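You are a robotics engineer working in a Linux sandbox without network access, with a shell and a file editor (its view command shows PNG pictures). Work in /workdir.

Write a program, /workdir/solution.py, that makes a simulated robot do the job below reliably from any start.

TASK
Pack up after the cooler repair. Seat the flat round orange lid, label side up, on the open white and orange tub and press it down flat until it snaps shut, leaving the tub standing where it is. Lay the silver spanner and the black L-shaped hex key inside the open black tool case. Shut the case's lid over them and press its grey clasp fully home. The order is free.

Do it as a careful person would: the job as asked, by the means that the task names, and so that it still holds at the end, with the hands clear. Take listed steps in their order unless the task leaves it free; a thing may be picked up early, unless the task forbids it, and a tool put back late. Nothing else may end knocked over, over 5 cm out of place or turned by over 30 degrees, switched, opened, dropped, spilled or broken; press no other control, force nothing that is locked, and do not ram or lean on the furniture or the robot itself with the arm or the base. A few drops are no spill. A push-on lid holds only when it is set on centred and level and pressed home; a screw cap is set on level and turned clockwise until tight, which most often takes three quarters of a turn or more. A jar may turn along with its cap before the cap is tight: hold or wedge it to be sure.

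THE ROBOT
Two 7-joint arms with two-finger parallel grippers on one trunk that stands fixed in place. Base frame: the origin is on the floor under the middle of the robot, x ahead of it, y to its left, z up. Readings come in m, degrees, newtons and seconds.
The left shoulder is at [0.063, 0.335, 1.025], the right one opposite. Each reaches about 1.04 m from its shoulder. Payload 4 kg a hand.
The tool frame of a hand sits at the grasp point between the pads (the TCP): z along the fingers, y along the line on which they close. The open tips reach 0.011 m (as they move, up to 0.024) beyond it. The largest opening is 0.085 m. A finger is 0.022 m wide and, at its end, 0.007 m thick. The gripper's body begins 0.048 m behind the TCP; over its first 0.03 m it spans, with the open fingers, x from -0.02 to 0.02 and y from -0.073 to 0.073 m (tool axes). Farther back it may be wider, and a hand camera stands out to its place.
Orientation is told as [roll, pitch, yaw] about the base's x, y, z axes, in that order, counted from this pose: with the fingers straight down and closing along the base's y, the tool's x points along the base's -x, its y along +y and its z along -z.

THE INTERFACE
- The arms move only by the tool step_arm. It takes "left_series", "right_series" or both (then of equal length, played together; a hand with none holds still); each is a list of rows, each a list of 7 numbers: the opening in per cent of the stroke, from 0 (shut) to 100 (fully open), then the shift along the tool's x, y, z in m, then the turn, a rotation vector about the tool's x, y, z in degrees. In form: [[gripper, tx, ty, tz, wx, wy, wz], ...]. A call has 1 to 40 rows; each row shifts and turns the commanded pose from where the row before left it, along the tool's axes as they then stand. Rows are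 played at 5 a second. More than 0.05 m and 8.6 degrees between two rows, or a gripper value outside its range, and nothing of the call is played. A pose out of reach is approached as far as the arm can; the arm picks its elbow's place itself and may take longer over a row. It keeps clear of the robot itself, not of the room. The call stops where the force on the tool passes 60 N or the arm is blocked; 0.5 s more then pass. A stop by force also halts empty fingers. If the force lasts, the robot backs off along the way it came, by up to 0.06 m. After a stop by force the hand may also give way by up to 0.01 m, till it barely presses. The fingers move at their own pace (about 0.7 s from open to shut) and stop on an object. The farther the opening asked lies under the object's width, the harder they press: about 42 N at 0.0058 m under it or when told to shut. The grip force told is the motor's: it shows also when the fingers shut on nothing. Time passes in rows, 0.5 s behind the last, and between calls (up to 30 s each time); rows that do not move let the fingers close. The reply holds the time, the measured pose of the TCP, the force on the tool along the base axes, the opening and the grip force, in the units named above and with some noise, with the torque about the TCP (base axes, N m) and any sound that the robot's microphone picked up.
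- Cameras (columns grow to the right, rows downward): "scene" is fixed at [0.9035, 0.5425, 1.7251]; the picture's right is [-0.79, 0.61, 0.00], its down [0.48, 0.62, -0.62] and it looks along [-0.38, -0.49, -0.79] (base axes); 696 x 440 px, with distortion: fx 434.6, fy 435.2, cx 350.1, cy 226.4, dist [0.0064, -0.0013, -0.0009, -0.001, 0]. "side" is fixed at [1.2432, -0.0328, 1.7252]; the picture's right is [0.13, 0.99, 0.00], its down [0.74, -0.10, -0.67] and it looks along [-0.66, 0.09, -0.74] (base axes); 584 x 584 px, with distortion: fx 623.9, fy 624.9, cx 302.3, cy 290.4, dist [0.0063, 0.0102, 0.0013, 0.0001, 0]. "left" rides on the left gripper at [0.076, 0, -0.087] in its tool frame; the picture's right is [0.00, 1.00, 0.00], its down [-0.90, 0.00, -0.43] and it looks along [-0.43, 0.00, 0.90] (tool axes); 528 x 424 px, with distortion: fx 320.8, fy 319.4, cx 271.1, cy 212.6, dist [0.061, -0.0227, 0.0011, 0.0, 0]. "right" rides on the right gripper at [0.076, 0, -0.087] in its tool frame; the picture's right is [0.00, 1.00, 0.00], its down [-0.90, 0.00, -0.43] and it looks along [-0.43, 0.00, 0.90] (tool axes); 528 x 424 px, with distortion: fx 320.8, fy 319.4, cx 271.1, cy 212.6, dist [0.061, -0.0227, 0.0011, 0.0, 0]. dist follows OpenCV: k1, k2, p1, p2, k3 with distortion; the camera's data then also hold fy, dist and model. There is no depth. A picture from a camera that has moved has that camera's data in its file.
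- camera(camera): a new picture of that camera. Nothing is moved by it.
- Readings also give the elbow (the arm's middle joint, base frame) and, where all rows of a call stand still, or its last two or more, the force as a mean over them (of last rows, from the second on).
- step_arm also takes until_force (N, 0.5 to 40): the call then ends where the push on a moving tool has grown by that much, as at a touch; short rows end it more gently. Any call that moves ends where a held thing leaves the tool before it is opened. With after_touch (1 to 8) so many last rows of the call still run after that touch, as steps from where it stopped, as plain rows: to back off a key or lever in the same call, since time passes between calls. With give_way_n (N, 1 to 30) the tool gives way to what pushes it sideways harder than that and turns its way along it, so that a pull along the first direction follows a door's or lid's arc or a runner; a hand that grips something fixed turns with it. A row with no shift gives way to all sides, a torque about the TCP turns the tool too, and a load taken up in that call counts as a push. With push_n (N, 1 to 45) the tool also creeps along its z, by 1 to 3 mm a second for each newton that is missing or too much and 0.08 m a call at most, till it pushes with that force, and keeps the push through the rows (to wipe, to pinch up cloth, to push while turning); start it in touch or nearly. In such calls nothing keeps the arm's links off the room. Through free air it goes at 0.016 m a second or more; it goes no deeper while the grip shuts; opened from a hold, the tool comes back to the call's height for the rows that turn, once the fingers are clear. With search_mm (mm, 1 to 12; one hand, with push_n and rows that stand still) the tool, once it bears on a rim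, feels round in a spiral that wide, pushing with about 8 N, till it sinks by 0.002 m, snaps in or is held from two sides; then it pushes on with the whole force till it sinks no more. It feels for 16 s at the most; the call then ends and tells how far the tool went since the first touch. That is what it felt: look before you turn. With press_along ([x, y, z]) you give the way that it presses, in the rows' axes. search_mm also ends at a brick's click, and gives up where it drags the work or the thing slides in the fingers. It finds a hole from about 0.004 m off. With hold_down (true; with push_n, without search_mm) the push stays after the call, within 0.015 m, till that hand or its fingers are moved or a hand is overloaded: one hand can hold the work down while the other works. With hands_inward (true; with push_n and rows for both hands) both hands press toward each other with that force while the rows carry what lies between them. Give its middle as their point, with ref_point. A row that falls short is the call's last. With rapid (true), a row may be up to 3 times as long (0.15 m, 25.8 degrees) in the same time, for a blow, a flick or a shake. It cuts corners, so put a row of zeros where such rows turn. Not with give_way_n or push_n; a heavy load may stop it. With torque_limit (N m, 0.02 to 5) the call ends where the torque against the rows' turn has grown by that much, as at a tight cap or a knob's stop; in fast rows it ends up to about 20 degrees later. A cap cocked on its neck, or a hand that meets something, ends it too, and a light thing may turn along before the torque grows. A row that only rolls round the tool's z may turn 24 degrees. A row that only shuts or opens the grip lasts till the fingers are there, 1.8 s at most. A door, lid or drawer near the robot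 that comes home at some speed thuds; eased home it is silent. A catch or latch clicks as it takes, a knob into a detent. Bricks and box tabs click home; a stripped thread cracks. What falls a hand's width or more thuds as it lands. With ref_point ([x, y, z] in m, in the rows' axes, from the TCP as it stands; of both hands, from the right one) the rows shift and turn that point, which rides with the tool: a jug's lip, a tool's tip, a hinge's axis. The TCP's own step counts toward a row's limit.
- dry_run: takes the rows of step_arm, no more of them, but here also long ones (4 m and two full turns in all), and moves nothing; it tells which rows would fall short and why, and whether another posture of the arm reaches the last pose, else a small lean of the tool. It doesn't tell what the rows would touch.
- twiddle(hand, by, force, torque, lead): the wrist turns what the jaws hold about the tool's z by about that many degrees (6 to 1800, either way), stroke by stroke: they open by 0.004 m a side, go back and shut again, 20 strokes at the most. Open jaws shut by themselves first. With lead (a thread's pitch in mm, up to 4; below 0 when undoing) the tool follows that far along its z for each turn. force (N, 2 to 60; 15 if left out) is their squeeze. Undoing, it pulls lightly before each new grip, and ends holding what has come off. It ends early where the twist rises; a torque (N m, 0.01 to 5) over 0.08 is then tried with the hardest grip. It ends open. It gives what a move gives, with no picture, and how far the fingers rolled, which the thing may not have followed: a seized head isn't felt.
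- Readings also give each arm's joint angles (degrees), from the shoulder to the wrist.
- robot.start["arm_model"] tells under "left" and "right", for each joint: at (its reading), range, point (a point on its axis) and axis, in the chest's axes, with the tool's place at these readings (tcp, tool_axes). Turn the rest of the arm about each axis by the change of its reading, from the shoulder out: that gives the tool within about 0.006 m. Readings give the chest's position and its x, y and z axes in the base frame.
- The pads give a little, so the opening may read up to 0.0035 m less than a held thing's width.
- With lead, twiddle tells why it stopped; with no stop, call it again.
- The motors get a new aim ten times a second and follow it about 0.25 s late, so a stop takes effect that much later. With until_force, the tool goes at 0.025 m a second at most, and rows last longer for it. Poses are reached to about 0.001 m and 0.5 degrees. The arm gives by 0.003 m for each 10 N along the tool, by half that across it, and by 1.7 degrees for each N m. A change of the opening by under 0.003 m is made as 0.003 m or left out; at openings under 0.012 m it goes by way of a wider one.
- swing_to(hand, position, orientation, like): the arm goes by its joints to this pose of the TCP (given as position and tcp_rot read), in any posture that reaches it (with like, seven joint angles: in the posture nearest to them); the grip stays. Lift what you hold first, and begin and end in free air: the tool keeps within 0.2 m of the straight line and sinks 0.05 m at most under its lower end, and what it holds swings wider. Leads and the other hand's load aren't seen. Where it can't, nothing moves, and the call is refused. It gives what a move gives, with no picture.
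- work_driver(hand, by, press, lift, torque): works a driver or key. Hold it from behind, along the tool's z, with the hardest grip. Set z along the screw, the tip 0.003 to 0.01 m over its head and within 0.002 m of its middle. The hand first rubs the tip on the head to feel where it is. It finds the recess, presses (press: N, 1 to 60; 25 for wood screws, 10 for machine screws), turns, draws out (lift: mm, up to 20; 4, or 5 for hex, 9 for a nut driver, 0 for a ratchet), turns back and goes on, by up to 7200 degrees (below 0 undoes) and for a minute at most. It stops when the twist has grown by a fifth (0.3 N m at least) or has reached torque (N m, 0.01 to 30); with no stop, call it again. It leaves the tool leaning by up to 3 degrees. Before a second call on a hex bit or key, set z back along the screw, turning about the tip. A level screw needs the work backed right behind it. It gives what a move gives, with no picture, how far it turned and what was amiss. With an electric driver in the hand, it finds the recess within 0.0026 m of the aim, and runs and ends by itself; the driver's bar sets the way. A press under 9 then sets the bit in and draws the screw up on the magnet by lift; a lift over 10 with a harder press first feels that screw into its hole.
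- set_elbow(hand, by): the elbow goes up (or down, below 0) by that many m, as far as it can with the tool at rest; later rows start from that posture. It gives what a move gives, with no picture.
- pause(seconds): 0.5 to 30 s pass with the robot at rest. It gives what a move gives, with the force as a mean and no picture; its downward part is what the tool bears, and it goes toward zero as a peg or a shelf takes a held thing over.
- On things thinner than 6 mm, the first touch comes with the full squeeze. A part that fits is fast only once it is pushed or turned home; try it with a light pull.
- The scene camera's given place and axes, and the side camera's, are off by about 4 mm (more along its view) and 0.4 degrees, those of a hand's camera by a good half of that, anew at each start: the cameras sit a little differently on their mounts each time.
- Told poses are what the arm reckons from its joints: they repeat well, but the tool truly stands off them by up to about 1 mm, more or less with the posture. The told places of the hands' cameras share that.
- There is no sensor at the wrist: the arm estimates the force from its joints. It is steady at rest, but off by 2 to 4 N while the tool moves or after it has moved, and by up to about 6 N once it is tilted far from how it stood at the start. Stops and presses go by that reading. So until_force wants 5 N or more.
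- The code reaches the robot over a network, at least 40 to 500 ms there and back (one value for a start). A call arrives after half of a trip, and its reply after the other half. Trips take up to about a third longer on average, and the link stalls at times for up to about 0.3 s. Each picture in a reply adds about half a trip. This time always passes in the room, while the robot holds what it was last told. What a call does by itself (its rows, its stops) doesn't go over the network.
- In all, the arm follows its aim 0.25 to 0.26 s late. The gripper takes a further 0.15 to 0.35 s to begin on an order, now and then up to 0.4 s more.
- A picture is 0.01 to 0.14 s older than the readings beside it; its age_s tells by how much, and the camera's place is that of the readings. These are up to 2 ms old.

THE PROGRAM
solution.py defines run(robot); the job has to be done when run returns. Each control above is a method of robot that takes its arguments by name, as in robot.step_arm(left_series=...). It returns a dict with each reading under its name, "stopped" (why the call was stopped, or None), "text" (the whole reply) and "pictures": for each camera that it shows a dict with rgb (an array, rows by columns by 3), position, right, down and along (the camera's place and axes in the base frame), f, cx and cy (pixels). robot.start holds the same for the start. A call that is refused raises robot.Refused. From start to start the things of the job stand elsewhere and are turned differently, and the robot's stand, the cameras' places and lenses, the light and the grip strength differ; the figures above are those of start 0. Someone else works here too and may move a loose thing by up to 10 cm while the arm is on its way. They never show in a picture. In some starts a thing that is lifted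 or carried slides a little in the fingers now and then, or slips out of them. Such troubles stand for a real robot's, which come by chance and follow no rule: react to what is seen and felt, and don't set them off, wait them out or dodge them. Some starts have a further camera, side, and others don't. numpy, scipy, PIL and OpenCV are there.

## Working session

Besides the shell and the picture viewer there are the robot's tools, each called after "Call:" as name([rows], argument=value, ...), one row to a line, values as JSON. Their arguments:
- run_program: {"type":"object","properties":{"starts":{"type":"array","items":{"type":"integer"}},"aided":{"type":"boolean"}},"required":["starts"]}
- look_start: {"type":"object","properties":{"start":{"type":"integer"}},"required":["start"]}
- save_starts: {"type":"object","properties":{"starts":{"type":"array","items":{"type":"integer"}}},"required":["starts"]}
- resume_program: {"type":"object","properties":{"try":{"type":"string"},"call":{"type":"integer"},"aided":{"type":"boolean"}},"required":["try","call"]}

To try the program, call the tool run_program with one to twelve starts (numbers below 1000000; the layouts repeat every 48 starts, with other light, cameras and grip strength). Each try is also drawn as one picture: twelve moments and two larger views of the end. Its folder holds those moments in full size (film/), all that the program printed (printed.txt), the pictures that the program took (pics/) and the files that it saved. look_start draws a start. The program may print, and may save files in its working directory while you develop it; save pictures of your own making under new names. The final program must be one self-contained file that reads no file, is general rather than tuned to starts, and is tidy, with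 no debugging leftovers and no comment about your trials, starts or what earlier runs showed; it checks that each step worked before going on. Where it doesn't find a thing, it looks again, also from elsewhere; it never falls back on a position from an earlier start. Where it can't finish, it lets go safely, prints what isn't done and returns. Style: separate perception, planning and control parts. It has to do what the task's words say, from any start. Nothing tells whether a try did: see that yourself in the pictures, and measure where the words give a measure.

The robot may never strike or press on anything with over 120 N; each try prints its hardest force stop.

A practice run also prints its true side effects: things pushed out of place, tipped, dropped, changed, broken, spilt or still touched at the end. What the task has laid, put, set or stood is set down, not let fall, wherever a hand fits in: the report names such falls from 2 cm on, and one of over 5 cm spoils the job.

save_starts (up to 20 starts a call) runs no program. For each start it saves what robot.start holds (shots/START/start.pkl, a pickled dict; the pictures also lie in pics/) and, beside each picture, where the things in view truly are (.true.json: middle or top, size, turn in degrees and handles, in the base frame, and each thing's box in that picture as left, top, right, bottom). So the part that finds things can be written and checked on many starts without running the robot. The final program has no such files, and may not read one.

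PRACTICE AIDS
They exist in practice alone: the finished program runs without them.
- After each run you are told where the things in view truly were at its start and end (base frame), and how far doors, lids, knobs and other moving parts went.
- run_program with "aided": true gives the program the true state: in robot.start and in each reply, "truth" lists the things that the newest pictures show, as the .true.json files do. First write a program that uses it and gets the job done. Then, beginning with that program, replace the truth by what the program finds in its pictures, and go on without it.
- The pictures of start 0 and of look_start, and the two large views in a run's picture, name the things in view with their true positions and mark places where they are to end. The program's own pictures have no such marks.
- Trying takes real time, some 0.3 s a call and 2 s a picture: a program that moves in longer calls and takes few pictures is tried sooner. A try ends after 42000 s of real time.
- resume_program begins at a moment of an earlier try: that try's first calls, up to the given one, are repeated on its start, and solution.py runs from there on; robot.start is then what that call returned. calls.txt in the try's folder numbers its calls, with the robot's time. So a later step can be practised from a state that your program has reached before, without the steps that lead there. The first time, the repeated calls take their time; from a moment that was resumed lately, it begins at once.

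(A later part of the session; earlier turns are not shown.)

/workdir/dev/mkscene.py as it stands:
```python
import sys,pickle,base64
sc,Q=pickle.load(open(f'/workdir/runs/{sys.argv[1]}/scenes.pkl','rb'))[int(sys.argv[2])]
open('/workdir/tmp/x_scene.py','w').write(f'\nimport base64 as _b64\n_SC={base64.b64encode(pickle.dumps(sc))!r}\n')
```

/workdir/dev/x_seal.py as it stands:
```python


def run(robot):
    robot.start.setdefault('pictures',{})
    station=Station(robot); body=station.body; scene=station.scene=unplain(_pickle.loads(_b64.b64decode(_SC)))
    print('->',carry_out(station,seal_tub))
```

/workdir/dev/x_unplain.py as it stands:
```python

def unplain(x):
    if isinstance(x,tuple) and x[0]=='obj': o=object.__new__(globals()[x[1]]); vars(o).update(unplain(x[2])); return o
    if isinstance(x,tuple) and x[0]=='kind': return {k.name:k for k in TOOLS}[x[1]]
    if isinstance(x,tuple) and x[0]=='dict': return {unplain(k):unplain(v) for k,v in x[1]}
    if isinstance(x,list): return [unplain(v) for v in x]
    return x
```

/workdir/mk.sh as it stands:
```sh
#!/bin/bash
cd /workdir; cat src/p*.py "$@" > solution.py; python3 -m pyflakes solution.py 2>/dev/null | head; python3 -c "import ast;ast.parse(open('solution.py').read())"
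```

```bash
cd /workdir && sed 's/<[a-z_<]*//; s/stopped in row//' runs/052_start48/trace.txt | grep -v "move l\|ease_off" | cut -c1-180; python3 dev/mkscene.py 049_start32 0; ./mk.sh dev/trace.py tmp/x_scene.py dev/x_unplain.py dev/x_seal.py
```

```text
1 VIEW 0 left glance  | eaner tub [[0.891 0.255 0.925] 29.0 0] | spanner [[0.657 0.08 0.887] 24.0 1] | tool case [-75.0] | hex key [[0.62 0.13 0.886] 21.0 0] |  case lid [[0.648 0.
2 VIEW 1 right glance 
      find_case [0.6504 0.1112] -74.3 0 0.9s
      find_lid [0.8953 0.2551 0.974 ] 0.2s
4 VIEW 2 left press_lid 
      find_lid [0.8928 0.2558 0.974 ] 0.0s
5 349 grip l [0.8158, 0.2638, 1.0941] F [1.2, -0.1, 1.7] w 0.0   
8 355 feel l [0.9071, 0.2763, 1.0001] F [1.8, -0.1, 3.2] w 0.0  9 (left hand): the force on the tool changed by as much   | lid [[0.892 0.255 0.972] -91.0 4]
11 360 feel l [0.8645, 0.2767, 1.0018] F [1.9, -0.9, 3.8] w 0.0  8 (left hand): the force on the tool changed by as much  
14 364 feel l [0.8653, 0.2337, 1.0038] F [1.5, -0.5, 2.6] w 0.0  8 (left hand): the force on the tool changed by as much  
17 369 feel l [0.9078, 0.2341, 1.0018] F [2.0, 0.0, 2.9] w 0.0  8 (left hand): the force on the tool changed by as much   | lid [[0.891 0.255 0.972] -91.0 4]
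20 373 feel l [0.8614, 0.232, 0.9999] F [1.8, 0.5, 2.2] w 0.0  9 (left hand): the force on the tool changed by as much  
21 375 draw_along l [0.8571, 0.2278, 0.9992] F [2.1, 0.6, 4.7] w 0.0    | lid [[0.891 0.254 0.972] -90.0 5]
24 380 feel l [0.9074, 0.2761, 1.0039] F [3.1, 0.8, 1.8] w 0.0  9 (left hand): the force on the tool changed by as much   | lid [[0.89 0.254 0.973] -90.0 2]
27 384 feel l [0.8652, 0.2759, 1.0022] F [1.9, -0.9, 3.2] w 0.0  8 (left hand): the force on the tool changed by as much  
30 389 feel l [0.8647, 0.2333, 1.0001] F [1.3, 0.0, 3.4] w 0.0  9 (left hand): the force on the tool changed by as much  
33 394 feel l [0.9074, 0.2344, 0.9994] F [2.0, -1.1, 3.8] w 0.0  9 (left hand): the force on the tool changed by as much   | lid [[0.891 0.255 0.969] -92.0 0]
36 399 feel l [0.8927, 0.2894, 0.9998] F [0.7, -0.3, 3.2] w 0.0  9 (left hand): the force on the tool changed by as much  
37 400 draw_along l [0.8928, 0.2963, 0.9995] F [0.6, -1.4, 6.2] w 0.0    | lid [[0.891 0.255 0.97] -92.0 0]
40 405 feel l [0.9071, 0.2759, 0.9998] F [1.5, 0.3, 2.0] w 0.0  9 (left hand): the force on the tool changed by as much  
43 410 feel l [0.8656, 0.2766, 0.9997] F [1.8, -0.4, 2.4] w 0.0  9 (left hand): the force on the tool changed by as much  
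46 415 feel l [0.8653, 0.2343, 0.9997] F [1.6, -0.1, 2.9] w 0.0  9 (left hand): the force on the tool changed by as much  
49 420 feel l [0.908, 0.2342, 0.9997] F [2.0, 0.4, 2.9] w 0.0  9 (left hand): the force on the tool changed by as much  
52 425 feel l [0.8858, 0.2551, 0.9998] F [1.8, 0.7, 3.4] w 0.0  9 (left hand): the force on the tool changed by as much  
53 426 press l [0.8858, 0.2553, 0.9993] F [-1.7, 1.1, 13.4] w 0.0   
54 428 press l [0.8856, 0.2552, 0.9988] F [-5.8, 1.5, 21.3] w 0.0   
55 430 press l [0.8855, 0.2552, 0.9986] F [-8.2, 1.9, 27.6] w 0.0   
56 433 press l [0.8867, 0.2551, 0.9986] F [0.9, 0.3, 3.4] w 0.0  6 (left hand): the arm was blocked; the commanded pose  ['heard: snap']  | eaner tub [[0.892 0.255 0.925] 29.0 0] |
```

Call:
resume_program(try="049_start32", call=218, aided=true)

```text
start 32: the program ran to its end; ended at 497 s after 49 calls; force stops 0; side effects: none; picture: runs/053_start32/film.png
truly, at the start (base frame, m): hand cleaner tub middle [0.724, 0.35, 0.925], turned 0.0 degrees; spanner middle [0.485, -0.149, 0.883], turned -19.0 degrees; tool case top [0.768, 0.097, 0.884], turned -3.0 degrees; hex key middle [0.685, -0.182, 0.882], turned -40.0 degrees; tool case lid middle [0.663, 0.103, 1.01], turned to 91.5 degrees (shut 0.0, open 105.0); tool case clasp middle [0.886, 0.09, 0.889], turned to 75.0 degrees (shut 0.0, open 75.0); lid middle [0.52, 0.32, 0.885], turned -90.0 degrees
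truly, at the end (base frame, m): hand cleaner tub middle [0.724, 0.35, 0.925], turned 0.0 degrees; tool case top [0.769, 0.097, 0.884], turned -5.0 degrees; tool case lid middle [0.77, 0.096, 0.91], turned to -0.0 degrees (shut 0.0, open 105.0); tool case clasp middle [0.879, 0.088, 0.905], turned to 0.0 degrees (shut 0.0, open 75.0); lid middle [0.724, 0.35, 0.968], turned -91.0 degrees; stoneware bowl middle [0.93, 0.41, 0.903], turned -90.0 degrees; tool case middle [0.771, 0.078, 0.893], turned -5.0 degrees; plain end carrying handle middle [0.951, 0.003, 0.942], turned to -0.0 degrees (shut 0.0, open 168.0)
truly, parts that move: tool case lid turns from 0 (shut) to 105 (open) degrees: 91.5 at the start, -0 to 91.5 on the way, -0 at the end; tool case clasp turns from 0 (shut) to 75 (open) degrees: 75 at the start, 0 to 75 on the way, 0 at the end; plain end carrying handle turns from 0 (shut) to 168 (open) degrees: -0 at the start, -0 to -0 on the way, -0 at the end
-> True
```

```bash
cd /workdir && ./mk.sh dev/trace.py && rm -rf tmp/src_053 && cp -r src tmp/src_053
```

```text
(no output)
```

Call:
run_program(starts=[56,57,58,59,60,61,62,63,64,65,66,67], aided=true)

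```text
start 56: the program ran to its end; ended at 488 s after 241 calls; force stops 0; side effects: none; picture: runs/054_start56/film.png
truly, at the start (base frame, m): hand cleaner tub middle [0.563, 0.48, 0.925], turned 58.0 degrees; spanner middle [0.462, -0.335, 0.883], turned -64.0 degrees; tool case top [0.735, 0.1, 0.884], turned 1.0 degrees; hex key middle [0.579, -0.336, 0.882], turned -60.0 degrees; tool case lid middle [0.629, 0.099, 1.01], turned to 92.1 degrees (shut 0.0, open 105.0); tool case clasp middle [0.853, 0.101, 0.889], turned to 75.0 degrees (shut 0.0, open 75.0); lid middle [0.52, 0.27, 0.885], turned -90.0 degrees
truly, at the end (base frame, m): hand cleaner tub middle [0.563, 0.48, 0.925], turned 58.0 degrees; spanner middle [0.751, 0.061, 0.887], turned -124.0 degrees; tool case top [0.735, 0.092, 0.884], turned 0.0 degrees; hex key middle [0.721, 0.142, 0.886], turned -91.0 degrees; tool case lid middle [0.736, 0.092, 0.91], turned to -0.0 degrees (shut 0.0, open 105.0); tool case clasp middle [0.845, 0.092, 0.905], turned to 0.0 degrees (shut 0.0, open 75.0); lid middle [0.563, 0.48, 0.968], turned -67.0 degrees
truly, parts that move: tool case lid turns from 0 (shut) to 105 (open) degrees: 92.1 at the start, -0 to 103.8 on the way, -0 at the end; tool case clasp turns from 0 (shut) to 75 (open) degrees: 75 at the start, -0 to 75 on the way, 0 at the end; cooler latch turns from 0 (shut) to 90 (open) degrees: -0 at the start, -0 to -0 on the way, -0 at the end; plain end carrying handle turns from 0 (shut) to 168 (open) degrees: -0 at the start, -0 to -0 on the way, -0 at the end
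done

start 57: the program ran to its end; ended at 356 s after 213 calls; force stops 0; side effects: none; picture: runs/054_start57/film.png
truly, at the start (base frame, m): hand cleaner tub middle [0.639, 0.303, 0.925], turned 69.0 degrees; spanner middle [0.53, -0.403, 0.883], turned -30.0 degrees; tool case top [0.535, 0.025, 0.884], turned -148.0 degrees; hex key middle [0.441, -0.28, 0.882], turned 17.0 degrees; tool case lid middle [0.626, 0.081, 1.01], turned to 92.1 degrees (shut 0.0, open 105.0); tool case clasp middle [0.435, -0.037, 0.889], turned to 75.0 degrees (shut 0.0, open 75.0); tool case middle [0.523, 0.038, 0.893], turned -148.0 degrees
truly, at the end (base frame, m): hand cleaner tub middle [0.639, 0.303, 0.925], turned 69.0 degrees; spanner middle [0.534, 0.003, 0.887], turned -30.0 degrees; tool case top [0.541, 0.022, 0.884], turned -148.0 degrees; hex key middle [0.537, 0.074, 0.886], turned -43.0 degrees; tool case lid middle [0.54, 0.022, 0.91], turned to -0.0 degrees (shut 0.0, open 105.0); tool case clasp middle [0.447, -0.036, 0.905], turned to 0.0 degrees (shut 0.0, open 75.0); lid middle [0.639, 0.303, 0.968], turned -103.0 degrees
truly, parts that move: tool case lid turns from 0 (shut) to 105 (open) degrees: 92.1 at the start, -0 to 105 on the way, -0 at the end; tool case clasp turns from 0 (shut) to 75 (open) degrees: 75 at the start, -0 to 75 on the way, 0 at the end; cooler latch turns from 0 (shut) to 90 (open) degrees: -0 at the start, -0 to -0 on the way, -0 at the end; plain end carrying handle turns from 0 (shut) to 168 (open) degrees: -0 at the start, -0 to -0 on the way, -0 at the end
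done

start 58: the program ran to its end; ended at 460 s after 260 calls; force stops 0; side effects: none; picture: runs/054_start58/film.png
truly, at the start (base frame, m): hand cleaner tub middle [0.623, 0.368, 0.925], turned -5.0 degrees; spanner middle [0.609, -0.485, 0.883], turned 45.0 degrees; tool case top [0.729, 0.025, 0.884], turned -4.0 degrees; hex key middle [0.609, -0.349, 0.882], turned -110.0 degrees; tool case lid middle [0.623, 0.031, 1.01], turned to 92.1 degrees (shut 0.0, open 105.0); tool case clasp middle [0.846, 0.018, 0.889], turned to 75.0 degrees (shut 0.0, open 75.0); lid middle [0.52, 0.22, 0.885], turned -90.0 degrees
truly, at the end (base frame, m): hand cleaner tub middle [0.624, 0.369, 0.925], turned -5.0 degrees; spanner middle [0.719, 0.018, 0.887], turned 61.0 degrees; tool case top [0.722, 0.035, 0.884], turned -2.0 degrees; hex key middle [0.767, -0.018, 0.886], turned -126.0 degrees; tool case lid middle [0.723, 0.035, 0.91], turned to -0.0 degrees (shut 0.0, open 105.0); tool case clasp middle [0.832, 0.031, 0.905], turned to 0.0 degrees (shut 0.0, open 75.0); lid middle [0.624, 0.369, 0.968], turned -90.0 degrees
truly, parts that move: tool case lid turns from 0 (shut) to 105 (open) degrees: 92.1 at the start, -0 to 105 on the way, -0 at the end; tool case clasp turns from 0 (shut) to 75 (open) degrees: 75 at the start, 0 to 75 on the way, 0 at the end; cooler latch turns from 0 (shut) to 90 (open) degrees: -0 at the start, -0 to -0 on the way, -0 at the end; cooler lid turns from 0 (shut) to 100 (open) degrees: -0 at the start, -0 to -0 on the way, -0 at the end; plain end carrying handle turns from 0 (shut) to 168 (open) degrees: -0 at the start, -0 to -0 on the way, -0 at the end
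setback: the hex key is not in the fingers
setback: the case is not seen from close by
done

start 59: the program ran to its end; ended at 529 s after 295 calls; force stops 0; side effects: none; picture: runs/054_start59/film.png
truly, at the start (base frame, m): hand cleaner tub middle [0.61, 0.407, 0.925], turned -170.0 degrees; spanner middle [0.597, -0.409, 0.883], turned 69.0 degrees; tool case top [0.517, 0.038, 0.884], turned 70.0 degrees; hex key middle [0.474, -0.466, 0.882], turned -157.0 degrees; tool case lid middle [0.48, -0.062, 1.01], turned to 92.1 degrees (shut 0.0, open 105.0); tool case clasp middle [0.558, 0.148, 0.889], turned to 75.0 degrees (shut 0.0, open 75.0); tool case middle [0.535, 0.035, 0.893], turned 70.0 degrees; lid middle [0.47, 0.32, 0.885], turned -90.0 degrees
truly, at the end (base frame, m): hand cleaner tub middle [0.61, 0.407, 0.925], turned -170.0 degrees; spanner middle [0.544, 0.068, 0.887], turned -2.0 degrees; tool case top [0.52, 0.037, 0.884], turned 69.0 degrees; hex key middle [0.552, 0.028, 0.886], turned 15.0 degrees; tool case lid middle [0.52, 0.038, 0.91], turned to -0.0 degrees (shut 0.0, open 105.0); tool case clasp middle [0.559, 0.14, 0.905], turned to 0.0 degrees (shut 0.0, open 75.0); lid middle [0.61, 0.407, 0.968], turned -91.0 degrees
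truly, parts that move: tool case lid turns from 0 (shut) to 105 (open) degrees: 92.1 at the start, -0 to 92.2 on the way, -0 at the end; tool case clasp turns from 0 (shut) to 75 (open) degrees: 75 at the start, -0 to 75 on the way, 0 at the end; cooler latch turns from 0 (shut) to 90 (open) degrees: -0 at the start, -0 to -0 on the way, -0 at the end; cooler lid turns from 0 (shut) to 100 (open) degrees: -0 at the start, -0 to -0 on the way, -0 at the end; plain end carrying handle turns from 0 (shut) to 168 (open) degrees: -0 at the start, -0 to -0 on the way, -0 at the end
setback: the right hand was stopped: stopped in row 7 (right hand): the held thing left the tool; the commanded pose is now the measured one
setback: the right hand was stopped: stopped in row 8 (right hand): the held thing left the tool; the commanded pose is now the measured one
setback: the right hand was stopped: stopped in row 7 (right hand): the held thing left the tool; the commanded pose is now the measured one
setback: the right hand was stopped: stopped in row 8 (right hand): the held thing left the tool; the commanded pose is now the measured one
done

start 60: the program ran to its end; ended at 436 s after 250 calls; force stops 0; side effects: none; picture: runs/054_start60/film.png
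truly, at the start (base frame, m): hand cleaner tub middle [0.805, 0.082, 0.925], turned 122.0 degrees; spanner middle [0.629, -0.462, 0.883], turned -63.0 degrees; tool case top [0.548, 0.009, 0.884], turned 89.0 degrees; hex key middle [0.544, -0.173, 0.882], turned -94.0 degrees; tool case lid middle [0.547, -0.098, 1.01], turned to 92.1 degrees (shut 0.0, open 105.0); tool case clasp middle [0.549, 0.127, 0.889], turned to 75.0 degrees (shut 0.0, open 75.0); lid middle [0.52, 0.22, 0.885], turned -90.0 degrees; tool case middle [0.566, 0.012, 0.893], turned 89.0 degrees
truly, at the end (base frame, m): hand cleaner tub middle [0.805, 0.082, 0.925], turned 122.0 degrees; spanner middle [0.566, 0.027, 0.887], turned 27.0 degrees; tool case top [0.552, 0.008, 0.884], turned 89.0 degrees; hex key middle [0.53, 0.042, 0.886], turned -169.0 degrees; tool case lid middle [0.552, 0.008, 0.91], turned to -0.0 degrees (shut 0.0, open 105.0); tool case clasp middle [0.554, 0.118, 0.905], turned to 0.0 degrees (shut 0.0, open 75.0)
truly, parts that move: tool case lid turns from 0 (shut) to 105 (open) degrees: 92.1 at the start, -0 to 92.1 on the way, -0 at the end; tool case clasp turns from 0 (shut) to 75 (open) degrees: 75 at the start, -0 to 75 on the way, 0 at the end; cooler latch turns from 0 (shut) to 90 (open) degrees: -0 at the start, -0 to -0 on the way, -0 at the end; cooler lid turns from 0 (shut) to 100 (open) degrees: -0 at the start, -0 to -0 on the way, -0 at the end; plain end carrying handle turns from 0 (shut) to 168 (open) degrees: -0 at the start, -0 to -0 on the way, -0 at the end
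setback: the hex key is not seen
done

start 61: the program ran to its end; ended at 354 s after 202 calls; force stops 0; side effects: none; picture: runs/054_start61/film.png
truly, at the start (base frame, m): hand cleaner tub middle [0.623, 0.481, 0.925], turned 85.0 degrees; spanner middle [0.611, -0.356, 0.883], turned -115.0 degrees; tool case top [0.692, 0.004, 0.884], turned 121.0 degrees; hex key middle [0.559, -0.221, 0.882], turned 16.0 degrees; tool case lid middle [0.747, -0.087, 1.01], turned to 92.1 degrees (shut 0.0, open 105.0); tool case clasp middle [0.631, 0.105, 0.889], turned to 75.0 degrees (shut 0.0, open 75.0)
truly, at the end (base frame, m): hand cleaner tub middle [0.623, 0.481, 0.925], turned 85.0 degrees; spanner middle [0.685, 0.032, 0.887], turned -146.0 degrees; tool case top [0.701, 0.004, 0.884], turned 120.0 degrees; tool case lid middle [0.7, 0.005, 0.91], turned to -0.0 degrees (shut 0.0, open 105.0); tool case clasp middle [0.645, 0.099, 0.905], turned to 0.0 degrees (shut 0.0, open 75.0); lid middle [0.623, 0.481, 0.968], turned -78.0 degrees
truly, parts that move: tool case lid turns from 0 (shut) to 105 (open) degrees: 92.1 at the start, -0 to 104.8 on the way, -0 at the end; tool case clasp turns from 0 (shut) to 75 (open) degrees: 75 at the start, -0 to 75 on the way, 0 at the end; cooler latch turns from 0 (shut) to 90 (open) degrees: -0 at the start, -0 to -0 on the way, 0 at the end; cooler lid turns from 0 (shut) to 100 (open) degrees: -0 at the start, -0 to -0 on the way, -0 at the end; plain end carrying handle turns from 0 (shut) to 168 (open) degrees: -0 at the start, -0 to -0 on the way, -0 at the end
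done

start 62: the program ran to its end; ended at 405 s after 258 calls; force stops 0; side effects: none; picture: runs/054_start62/film.png
truly, at the start (base frame, m): hand cleaner tub middle [0.713, 0.205, 0.925], turned -18.0 degrees; spanner middle [0.655, -0.478, 0.883], turned 143.0 degrees; tool case top [0.618, -0.071, 0.884], turned -66.0 degrees; hex key middle [0.441, -0.318, 0.882], turned 36.0 degrees; tool case lid middle [0.575, 0.026, 1.01], turned to 92.1 degrees (shut 0.0, open 105.0); tool case clasp middle [0.665, -0.179, 0.889], turned to 75.0 degrees (shut 0.0, open 75.0)
truly, at the end (base frame, m): hand cleaner tub middle [0.713, 0.205, 0.925], turned -18.0 degrees; spanner middle [0.611, -0.088, 0.887], turned -177.0 degrees; tool case top [0.618, -0.068, 0.884], turned -65.0 degrees; hex key middle [0.612, -0.019, 0.886], turned 7.0 degrees; tool case lid middle [0.619, -0.068, 0.91], turned to -0.0 degrees (shut 0.0, open 105.0); tool case clasp middle [0.664, -0.168, 0.905], turned to 0.0 degrees (shut 0.0, open 75.0)
truly, parts that move: tool case lid turns from 0 (shut) to 105 (open) degrees: 92.1 at the start, -0 to 105 on the way, -0 at the end; tool case clasp turns from 0 (shut) to 75 (open) degrees: 75 at the start, -0 to 75 on the way, 0 at the end; cooler latch turns from 0 (shut) to 90 (open) degrees: -0 at the start, -0 to -0 on the way, -0 at the end; cooler lid turns from 0 (shut) to 100 (open) degrees: -0 at the start, -0 to -0 on the way, -0 at the end; plain end carrying handle turns from 0 (shut) to 168 (open) degrees: -0 at the start, -0 to -0 on the way, -0 at the end
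setback: the spanner is not in the fingers
done

start 63: the program ran to its end; ended at 453 s after 274 calls; force stops 0; side effects: none; picture: runs/054_start63/film.png
truly, at the start (base frame, m): hand cleaner tub middle [0.614, 0.464, 0.925], turned 150.0 degrees; spanner middle [0.748, -0.229, 0.883], turned 10.0 degrees; tool case top [0.793, 0.106, 0.884], turned -36.0 degrees; hex key middle [0.516, -0.485, 0.882], turned -38.0 degrees; tool case lid middle [0.707, 0.168, 1.01], turned to 92.1 degrees (shut 0.0, open 105.0); tool case clasp middle [0.888, 0.037, 0.889], turned to 75.0 degrees (shut 0.0, open 75.0)
truly, at the end (base frame, m): hand cleaner tub middle [0.614, 0.464, 0.925], turned 150.0 degrees; spanner middle [0.793, 0.081, 0.887], turned 18.0 degrees; tool case top [0.797, 0.113, 0.884], turned -40.0 degrees; hex key middle [0.785, 0.141, 0.886], turned 34.0 degrees; tool case lid middle [0.797, 0.113, 0.91], turned to -0.0 degrees (shut 0.0, open 105.0); tool case clasp middle [0.881, 0.042, 0.905], turned to 0.0 degrees (shut 0.0, open 75.0); lid middle [0.614, 0.464, 0.968], turned -79.0 degrees
truly, parts that move: tool case lid turns from 0 (shut) to 105 (open) degrees: 92.1 at the start, -0 to 105 on the way, -0 at the end; tool case clasp turns from 0 (shut) to 75 (open) degrees: 75 at the start, -0 to 75 on the way, 0 at the end; cooler latch turns from 0 (shut) to 90 (open) degrees: -0 at the start, -0 to -0 on the way, -0 at the end; plain end carrying handle turns from 0 (shut) to 168 (open) degrees: -0 at the start, -0 to -0 on the way, -0 at the end; cooler lid turns from 0 (shut) to 100 (open) degrees: -0 at the start, -0 to -0 on the way, -0 at the end
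setback: the right hand was stopped: stopped in row 7 (right hand): the held thing left the tool; the commanded pose is now the measured one
done

start 64: the program ran to its end; ended at 407 s after 238 calls; force stops 0; side effects: none; picture: runs/054_start64/film.png
truly, at the start (base frame, m): hand cleaner tub middle [0.624, 0.395, 0.925], turned -70.0 degrees; spanner middle [0.657, -0.427, 0.883], turned 65.0 degrees; tool case top [0.783, 0.048, 0.884], turned -91.0 degrees; hex key middle [0.694, -0.242, 0.882], turned 10.0 degrees; tool case lid middle [0.785, 0.154, 1.01], turned to 92.1 degrees (shut 0.0, open 105.0); tool case clasp middle [0.78, -0.07, 0.889], turned to 75.0 degrees (shut 0.0, open 75.0); lid middle [0.52, 0.22, 0.885], turned -90.0 degrees
truly, at the end (base frame, m): hand cleaner tub middle [0.624, 0.395, 0.925], turned -70.0 degrees; spanner middle [0.773, 0.031, 0.887], turned 21.0 degrees; tool case top [0.783, 0.045, 0.884], turned -91.0 degrees; hex key middle [0.731, 0.071, 0.886], turned 25.0 degrees; tool case lid middle [0.783, 0.044, 0.91], turned to -0.0 degrees (shut 0.0, open 105.0); tool case clasp middle [0.781, -0.065, 0.905], turned to 0.0 degrees (shut 0.0, open 75.0); lid middle [0.624, 0.395, 0.968], turned -77.0 degrees
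truly, parts that move: tool case lid turns from 0 (shut) to 105 (open) degrees: 92.1 at the start, -0 to 105 on the way, -0 at the end; tool case clasp turns from 0 (shut) to 75 (open) degrees: 75 at the start, -0 to 75 on the way, 0 at the end; cooler latch turns from 0 (shut) to 90 (open) degrees: -0 at the start, -0 to -0 on the way, -0 at the end; cooler lid turns from 0 (shut) to 100 (open) degrees: -0 at the start, -0 to -0 on the way, -0 at the end; plain end carrying handle turns from 0 (shut) to 168 (open) degrees: -0 at the start, -0 to -0 on the way, -0 at the end
done

start 65: the program ran to its end; ended at 479 s after 239 calls; force stops 0; side effects: none; picture: runs/054_start65/film.png
truly, at the start (base frame, m): hand cleaner tub middle [0.5, 0.482, 0.925], turned 17.0 degrees; spanner middle [0.717, -0.372, 0.883], turned -147.0 degrees; tool case top [0.539, 0.077, 0.884], turned 14.0 degrees; hex key middle [0.467, -0.416, 0.882], turned 73.0 degrees; tool case lid middle [0.436, 0.052, 1.01], turned to 92.1 degrees (shut 0.0, open 105.0); tool case clasp middle [0.653, 0.105, 0.889], turned to 75.0 degrees (shut 0.0, open 75.0); tool case middle [0.546, 0.06, 0.893], turned 14.0 degrees; lid middle [0.52, 0.32, 0.885], turned -90.0 degrees
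truly, at the end (base frame, m): hand cleaner tub middle [0.5, 0.482, 0.925], turned 17.0 degrees; spanner middle [0.558, 0.063, 0.887], turned -100.0 degrees; tool case top [0.538, 0.077, 0.884], turned 14.0 degrees; hex key middle [0.594, 0.04, 0.886], turned -80.0 degrees; tool case lid middle [0.538, 0.077, 0.91], turned to -0.0 degrees (shut 0.0, open 105.0); tool case clasp middle [0.644, 0.104, 0.905], turned to 0.0 degrees (shut 0.0, open 75.0); lid middle [0.5, 0.482, 0.968], turned -57.0 degrees
truly, parts that move: tool case lid turns from 0 (shut) to 105 (open) degrees: 92.1 at the start, -0 to 105 on the way, -0 at the end; tool case clasp turns from 0 (shut) to 75 (open) degrees: 75 at the start, -0 to 75 on the way, 0 at the end; cooler latch turns from 0 (shut) to 90 (open) degrees: -0 at the start, -0 to -0 on the way, -0 at the end; cooler lid turns from 0 (shut) to 100 (open) degrees: -0 at the start, -0 to -0 on the way, -0 at the end; plain end carrying handle turns from 0 (shut) to 168 (open) degrees: -0 at the start, -0 to -0 on the way, -0 at the end
setback: the right hand was stopped: stopped in row 7 (right hand): the held thing left the tool; the commanded pose is now the measured one
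done

start 66: the program ran to its end; ended at 358 s after 203 calls; force stops 0; side effects: none; picture: runs/054_start66/film.png
truly, at the start (base frame, m): hand cleaner tub middle [0.617, 0.458, 0.925], turned 171.0 degrees; spanner middle [0.746, -0.582, 0.883], turned -144.0 degrees; tool case top [0.665, -0.162, 0.884], turned -169.0 degrees; hex key middle [0.54, -0.596, 0.882], turned 123.0 degrees; tool case lid middle [0.769, -0.141, 1.01], turned to 92.1 degrees (shut 0.0, open 105.0); tool case clasp middle [0.55, -0.185, 0.889], turned to 75.0 degrees (shut 0.0, open 75.0); lid middle [0.52, 0.22, 0.885], turned -90.0 degrees
truly, at the end (base frame, m): hand cleaner tub middle [0.617, 0.458, 0.925], turned 171.0 degrees; spanner middle [0.671, -0.177, 0.887], turned -113.0 degrees; tool case top [0.67, -0.164, 0.884], turned -169.0 degrees; hex key middle [0.632, -0.133, 0.886], turned 64.0 degrees; tool case lid middle [0.669, -0.164, 0.91], turned to -0.0 degrees (shut 0.0, open 105.0); tool case clasp middle [0.562, -0.185, 0.905], turned to 0.0 degrees (shut 0.0, open 75.0); lid middle [0.617, 0.458, 0.968], turned -77.0 degrees
truly, parts that move: tool case lid turns from 0 (shut) to 105 (open) degrees: 92.1 at the start, -0 to 96.7 on the way, -0 at the end; tool case clasp turns from 0 (shut) to 75 (open) degrees: 75 at the start, -0 to 75 on the way, 0 at the end; cooler latch turns from 0 (shut) to 90 (open) degrees: -0 at the start, -0 to -0 on the way, -0 at the end; cooler lid turns from 0 (shut) to 100 (open) degrees: -0 at the start, -0 to -0 on the way, -0 at the end; plain end carrying handle turns from 0 (shut) to 168 (open) degrees: -0 at the start, -0 to -0 on the way, -0 at the end
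done

start 67: the program ran to its end; ended at 382 s after 229 calls; force stops 0; side effects: none; picture: runs/054_start67/film.png
truly, at the start (base frame, m): hand cleaner tub middle [0.723, 0.349, 0.925], turned -86.0 degrees; spanner middle [0.664, -0.383, 0.883], turned 29.0 degrees; tool case top [0.555, 0.047, 0.884], turned 141.0 degrees; hex key middle [0.783, -0.32, 0.882], turned 86.0 degrees; tool case lid middle [0.638, -0.02, 1.01], turned to 92.1 degrees (shut 0.0, open 105.0); tool case clasp middle [0.463, 0.121, 0.889], turned to 75.0 degrees (shut 0.0, open 75.0); tool case middle [0.564, 0.063, 0.893], turned 141.0 degrees
truly, at the end (base frame, m): hand cleaner tub middle [0.723, 0.349, 0.925], turned -87.0 degrees; spanner middle [0.568, 0.06, 0.887], turned 15.0 degrees; tool case top [0.56, 0.049, 0.884], turned 141.0 degrees; hex key middle [0.558, 0.113, 0.886], turned 14.0 degrees; tool case lid middle [0.559, 0.049, 0.91], turned to -0.0 degrees (shut 0.0, open 105.0); tool case clasp middle [0.474, 0.118, 0.905], turned to 0.0 degrees (shut 0.0, open 75.0)
truly, parts that move: tool case lid turns from 0 (shut) to 105 (open) degrees: 92.1 at the start, -0 to 92.1 on the way, -0 at the end; tool case clasp turns from 0 (shut) to 75 (open) degrees: 75 at the start, -0 to 75 on the way, 0 at the end; cooler latch turns from 0 (shut) to 90 (open) degrees: -0 at the start, -0 to -0 on the way, -0 at the end; cooler lid turns from 0 (shut) to 100 (open) degrees: -0 at the start, -0 to -0 on the way, -0 at the end; plain end carrying handle turns from 0 (shut) to 168 (open) degrees: -0 at the start, -0 to -0 on the way, -0 at the end
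done
```

```bash
cd /workdir && cat > dev/t_end.py <<'EOF'
exec(open('/workdir/dev/lib.py').read())
for d in sorted(glob.glob(f'/workdir/runs/{sys.argv[1]}_start*'),key=lambda d:int(d.split('start')[1])):
    L=open(d+'/trace.txt').read(); last=lambda n:(re.findall(r'\| +'+n+r' (\[\[.*?\] .*?\])',L) or ['?'])[-1]
    num=lambda s:np.array(re.findall(r'-?[\d.]+',s),float)
    lid,tub=num(last('lid')),num(last('eaner tub')); 
    print(d[14:],'lid',(lid[:2]-tub[:2]).round(3),lid[2],lid[4],'| z,tilt',[num(last(n))[[2,4]].tolist() for n in('spanner','hex key')],'| draws',L.count('draw_along<seat_lid'),'snap',"'heard: snap" in L or 'snap' in L,'click' in L)
EOF
python3 dev/t_end.py 054; grep -B7 -A1 "SETBACK 1" runs/054_start58/trace.txt | sed 's/<[a-z_<]*//' | cut -c1-200; grep -B2 "SETBACK" runs/054_start59/trace.txt | sed 's/<[a-z_<]*//; s/stopped in row.*one//' | cut -c1-200
```

```text
054_start56 lid [0. 0.] 0.968 0.0 | z,tilt [[0.887, 1.0], [0.886, 0.0]] | draws 0 snap True True
054_start57 lid [0. 0.] 0.968 0.0 | z,tilt [[0.887, 1.0], [0.886, 0.0]] | draws 0 snap True True
054_start58 lid [0. 0.] 0.968 0.0 | z,tilt [[0.887, 1.0], [0.886, 0.0]] | draws 0 snap True True
054_start59 lid [0. 0.] 0.968 0.0 | z,tilt [[0.887, 179.0], [0.886, 180.0]] | draws 0 snap True True
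054_start60 lid [0. 0.] 0.968 0.0 | z,tilt [[0.887, 1.0], [0.886, 0.0]] | draws 0 snap True True
054_start61 lid [0. 0.] 0.968 0.0 | z,tilt [[0.887, 1.0], [0.886, 0.0]] | draws 0 snap True True
054_start62 lid [0. 0.] 0.968 0.0 | z,tilt [[0.887, 1.0], [0.886, 0.0]] | draws 0 snap True True
054_start63 lid [0. 0.] 0.968 0.0 | z,tilt [[0.887, 1.0], [0.886, 0.0]] | draws 1 snap True True
054_start64 lid [0. 0.] 0.968 0.0 | z,tilt [[0.887, 1.0], [0.886, 0.0]] | draws 0 snap True True
054_start65 lid [0. 0.] 0.968 0.0 | z,tilt [[0.887, 1.0], [0.886, 180.0]] | draws 1 snap True True
054_start66 lid [0. 0.] 0.968 0.0 | z,tilt [[0.887, 1.0], [0.886, 0.0]] | draws 0 snap True True
054_start67 lid [0. 0.] 0.968 0.0 | z,tilt [[0.887, 1.0], [0.886, 0.0]] | draws 0 snap True True
77 VIEW 31 right glance 
      find_case [0.7279 0.0216] -1.2 90.0? 0.8s
      find_lid [0.5187 0.22   0.8895] 0.2s
      find_tub [0.6217 0.3672 0.969 ] 0.1s
78 148 move l [0.584, 0.2147, 1.1273] F [0.0, 0.0, 1.6] w 0.0851   
79 VIEW 32 left check_case 
      find_case None 0.5s
      SETBACK 1 the case is not seen from close by
80 152 move l [0.4399, 0.3598, 1.3506] F [-0.3, -0.5, -0.6] w 0.0851   
19 VIEW 7 side case_has_left 
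20 50 move r [0.5964, -0.4085, 1.0792] F [0.5, 0.9, 0.3] w 0.0 stopped in row 7 (right hand): the held thing left the tool; the comma ['heard: thud']  | spanner [[0.596 -0.407 0.883] 64.0 1]
      SETBACK 0 the right hand was stopped: 
--
36 VIEW 14 side case_has_left 
37 80 move r [0.5956, -0.4087, 1.1186] F [0.7, 0.0, -0.7] w 0.0 stopped in row 8 (right hand): the held thing left the tool; the comma ['heard: thud']  | spanner [[0.579 -0.398 0.883] 59.0 179]
      SETBACK 1 the right hand was stopped: 
--
79 163 grip r [0.4646, -0.4564, 0.9063] F [-2.4, -2.0, 8.8] w 0.0059    | hex key [[0.475 -0.469 0.883] -158.0 0]
80 165 move r [0.4641, -0.4558, 0.954] F [0.0, -0.9, 0.8] w 0.0 stopped in row 7 (right hand): the held thing left the tool; the comma   | hex key [[0.48 -0.478 0.882] -159.0 0]
      SETBACK 2 the right hand was stopped: 
--
98 VIEW 38 side case_has_left  | hex key [[0.481 -0.48 0.93] -159.0 0]
99 208 move r [0.485, -0.2766, 0.9536] F [-0.2, 0.5, 0.7] w 0.0 stopped in row 8 (right hand): the held thing left the tool; the comma   | hex key [[0.479 -0.259 0.882] 166.0 180]
      SETBACK 3 the right hand was stopped: 
```

```bash
cd /workdir && ls && awk 'length>120' src/*.py | wc -l && wc -l src/*.py && cat mk.sh && diff -r src tmp/src_053 && echo same
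```

```text
dev
last.sh
mk.sh
mont.py
pics
runs
shots
solution.py
src
start0
summ.py
tmp
0
   132 src/p0_head.py
   264 src/p1_things.py
   654 src/p2_perception.py
   904 src/p3_planning.py
   822 src/p4_control.py
    47 src/p5_job.py
  2823 total
#!/bin/bash
cd /workdir; cat src/p*.py "$@" > solution.py; python3 -m pyflakes solution.py 2>/dev/null | head; python3 -c "import ast;ast.parse(open('solution.py').read())"
same
```

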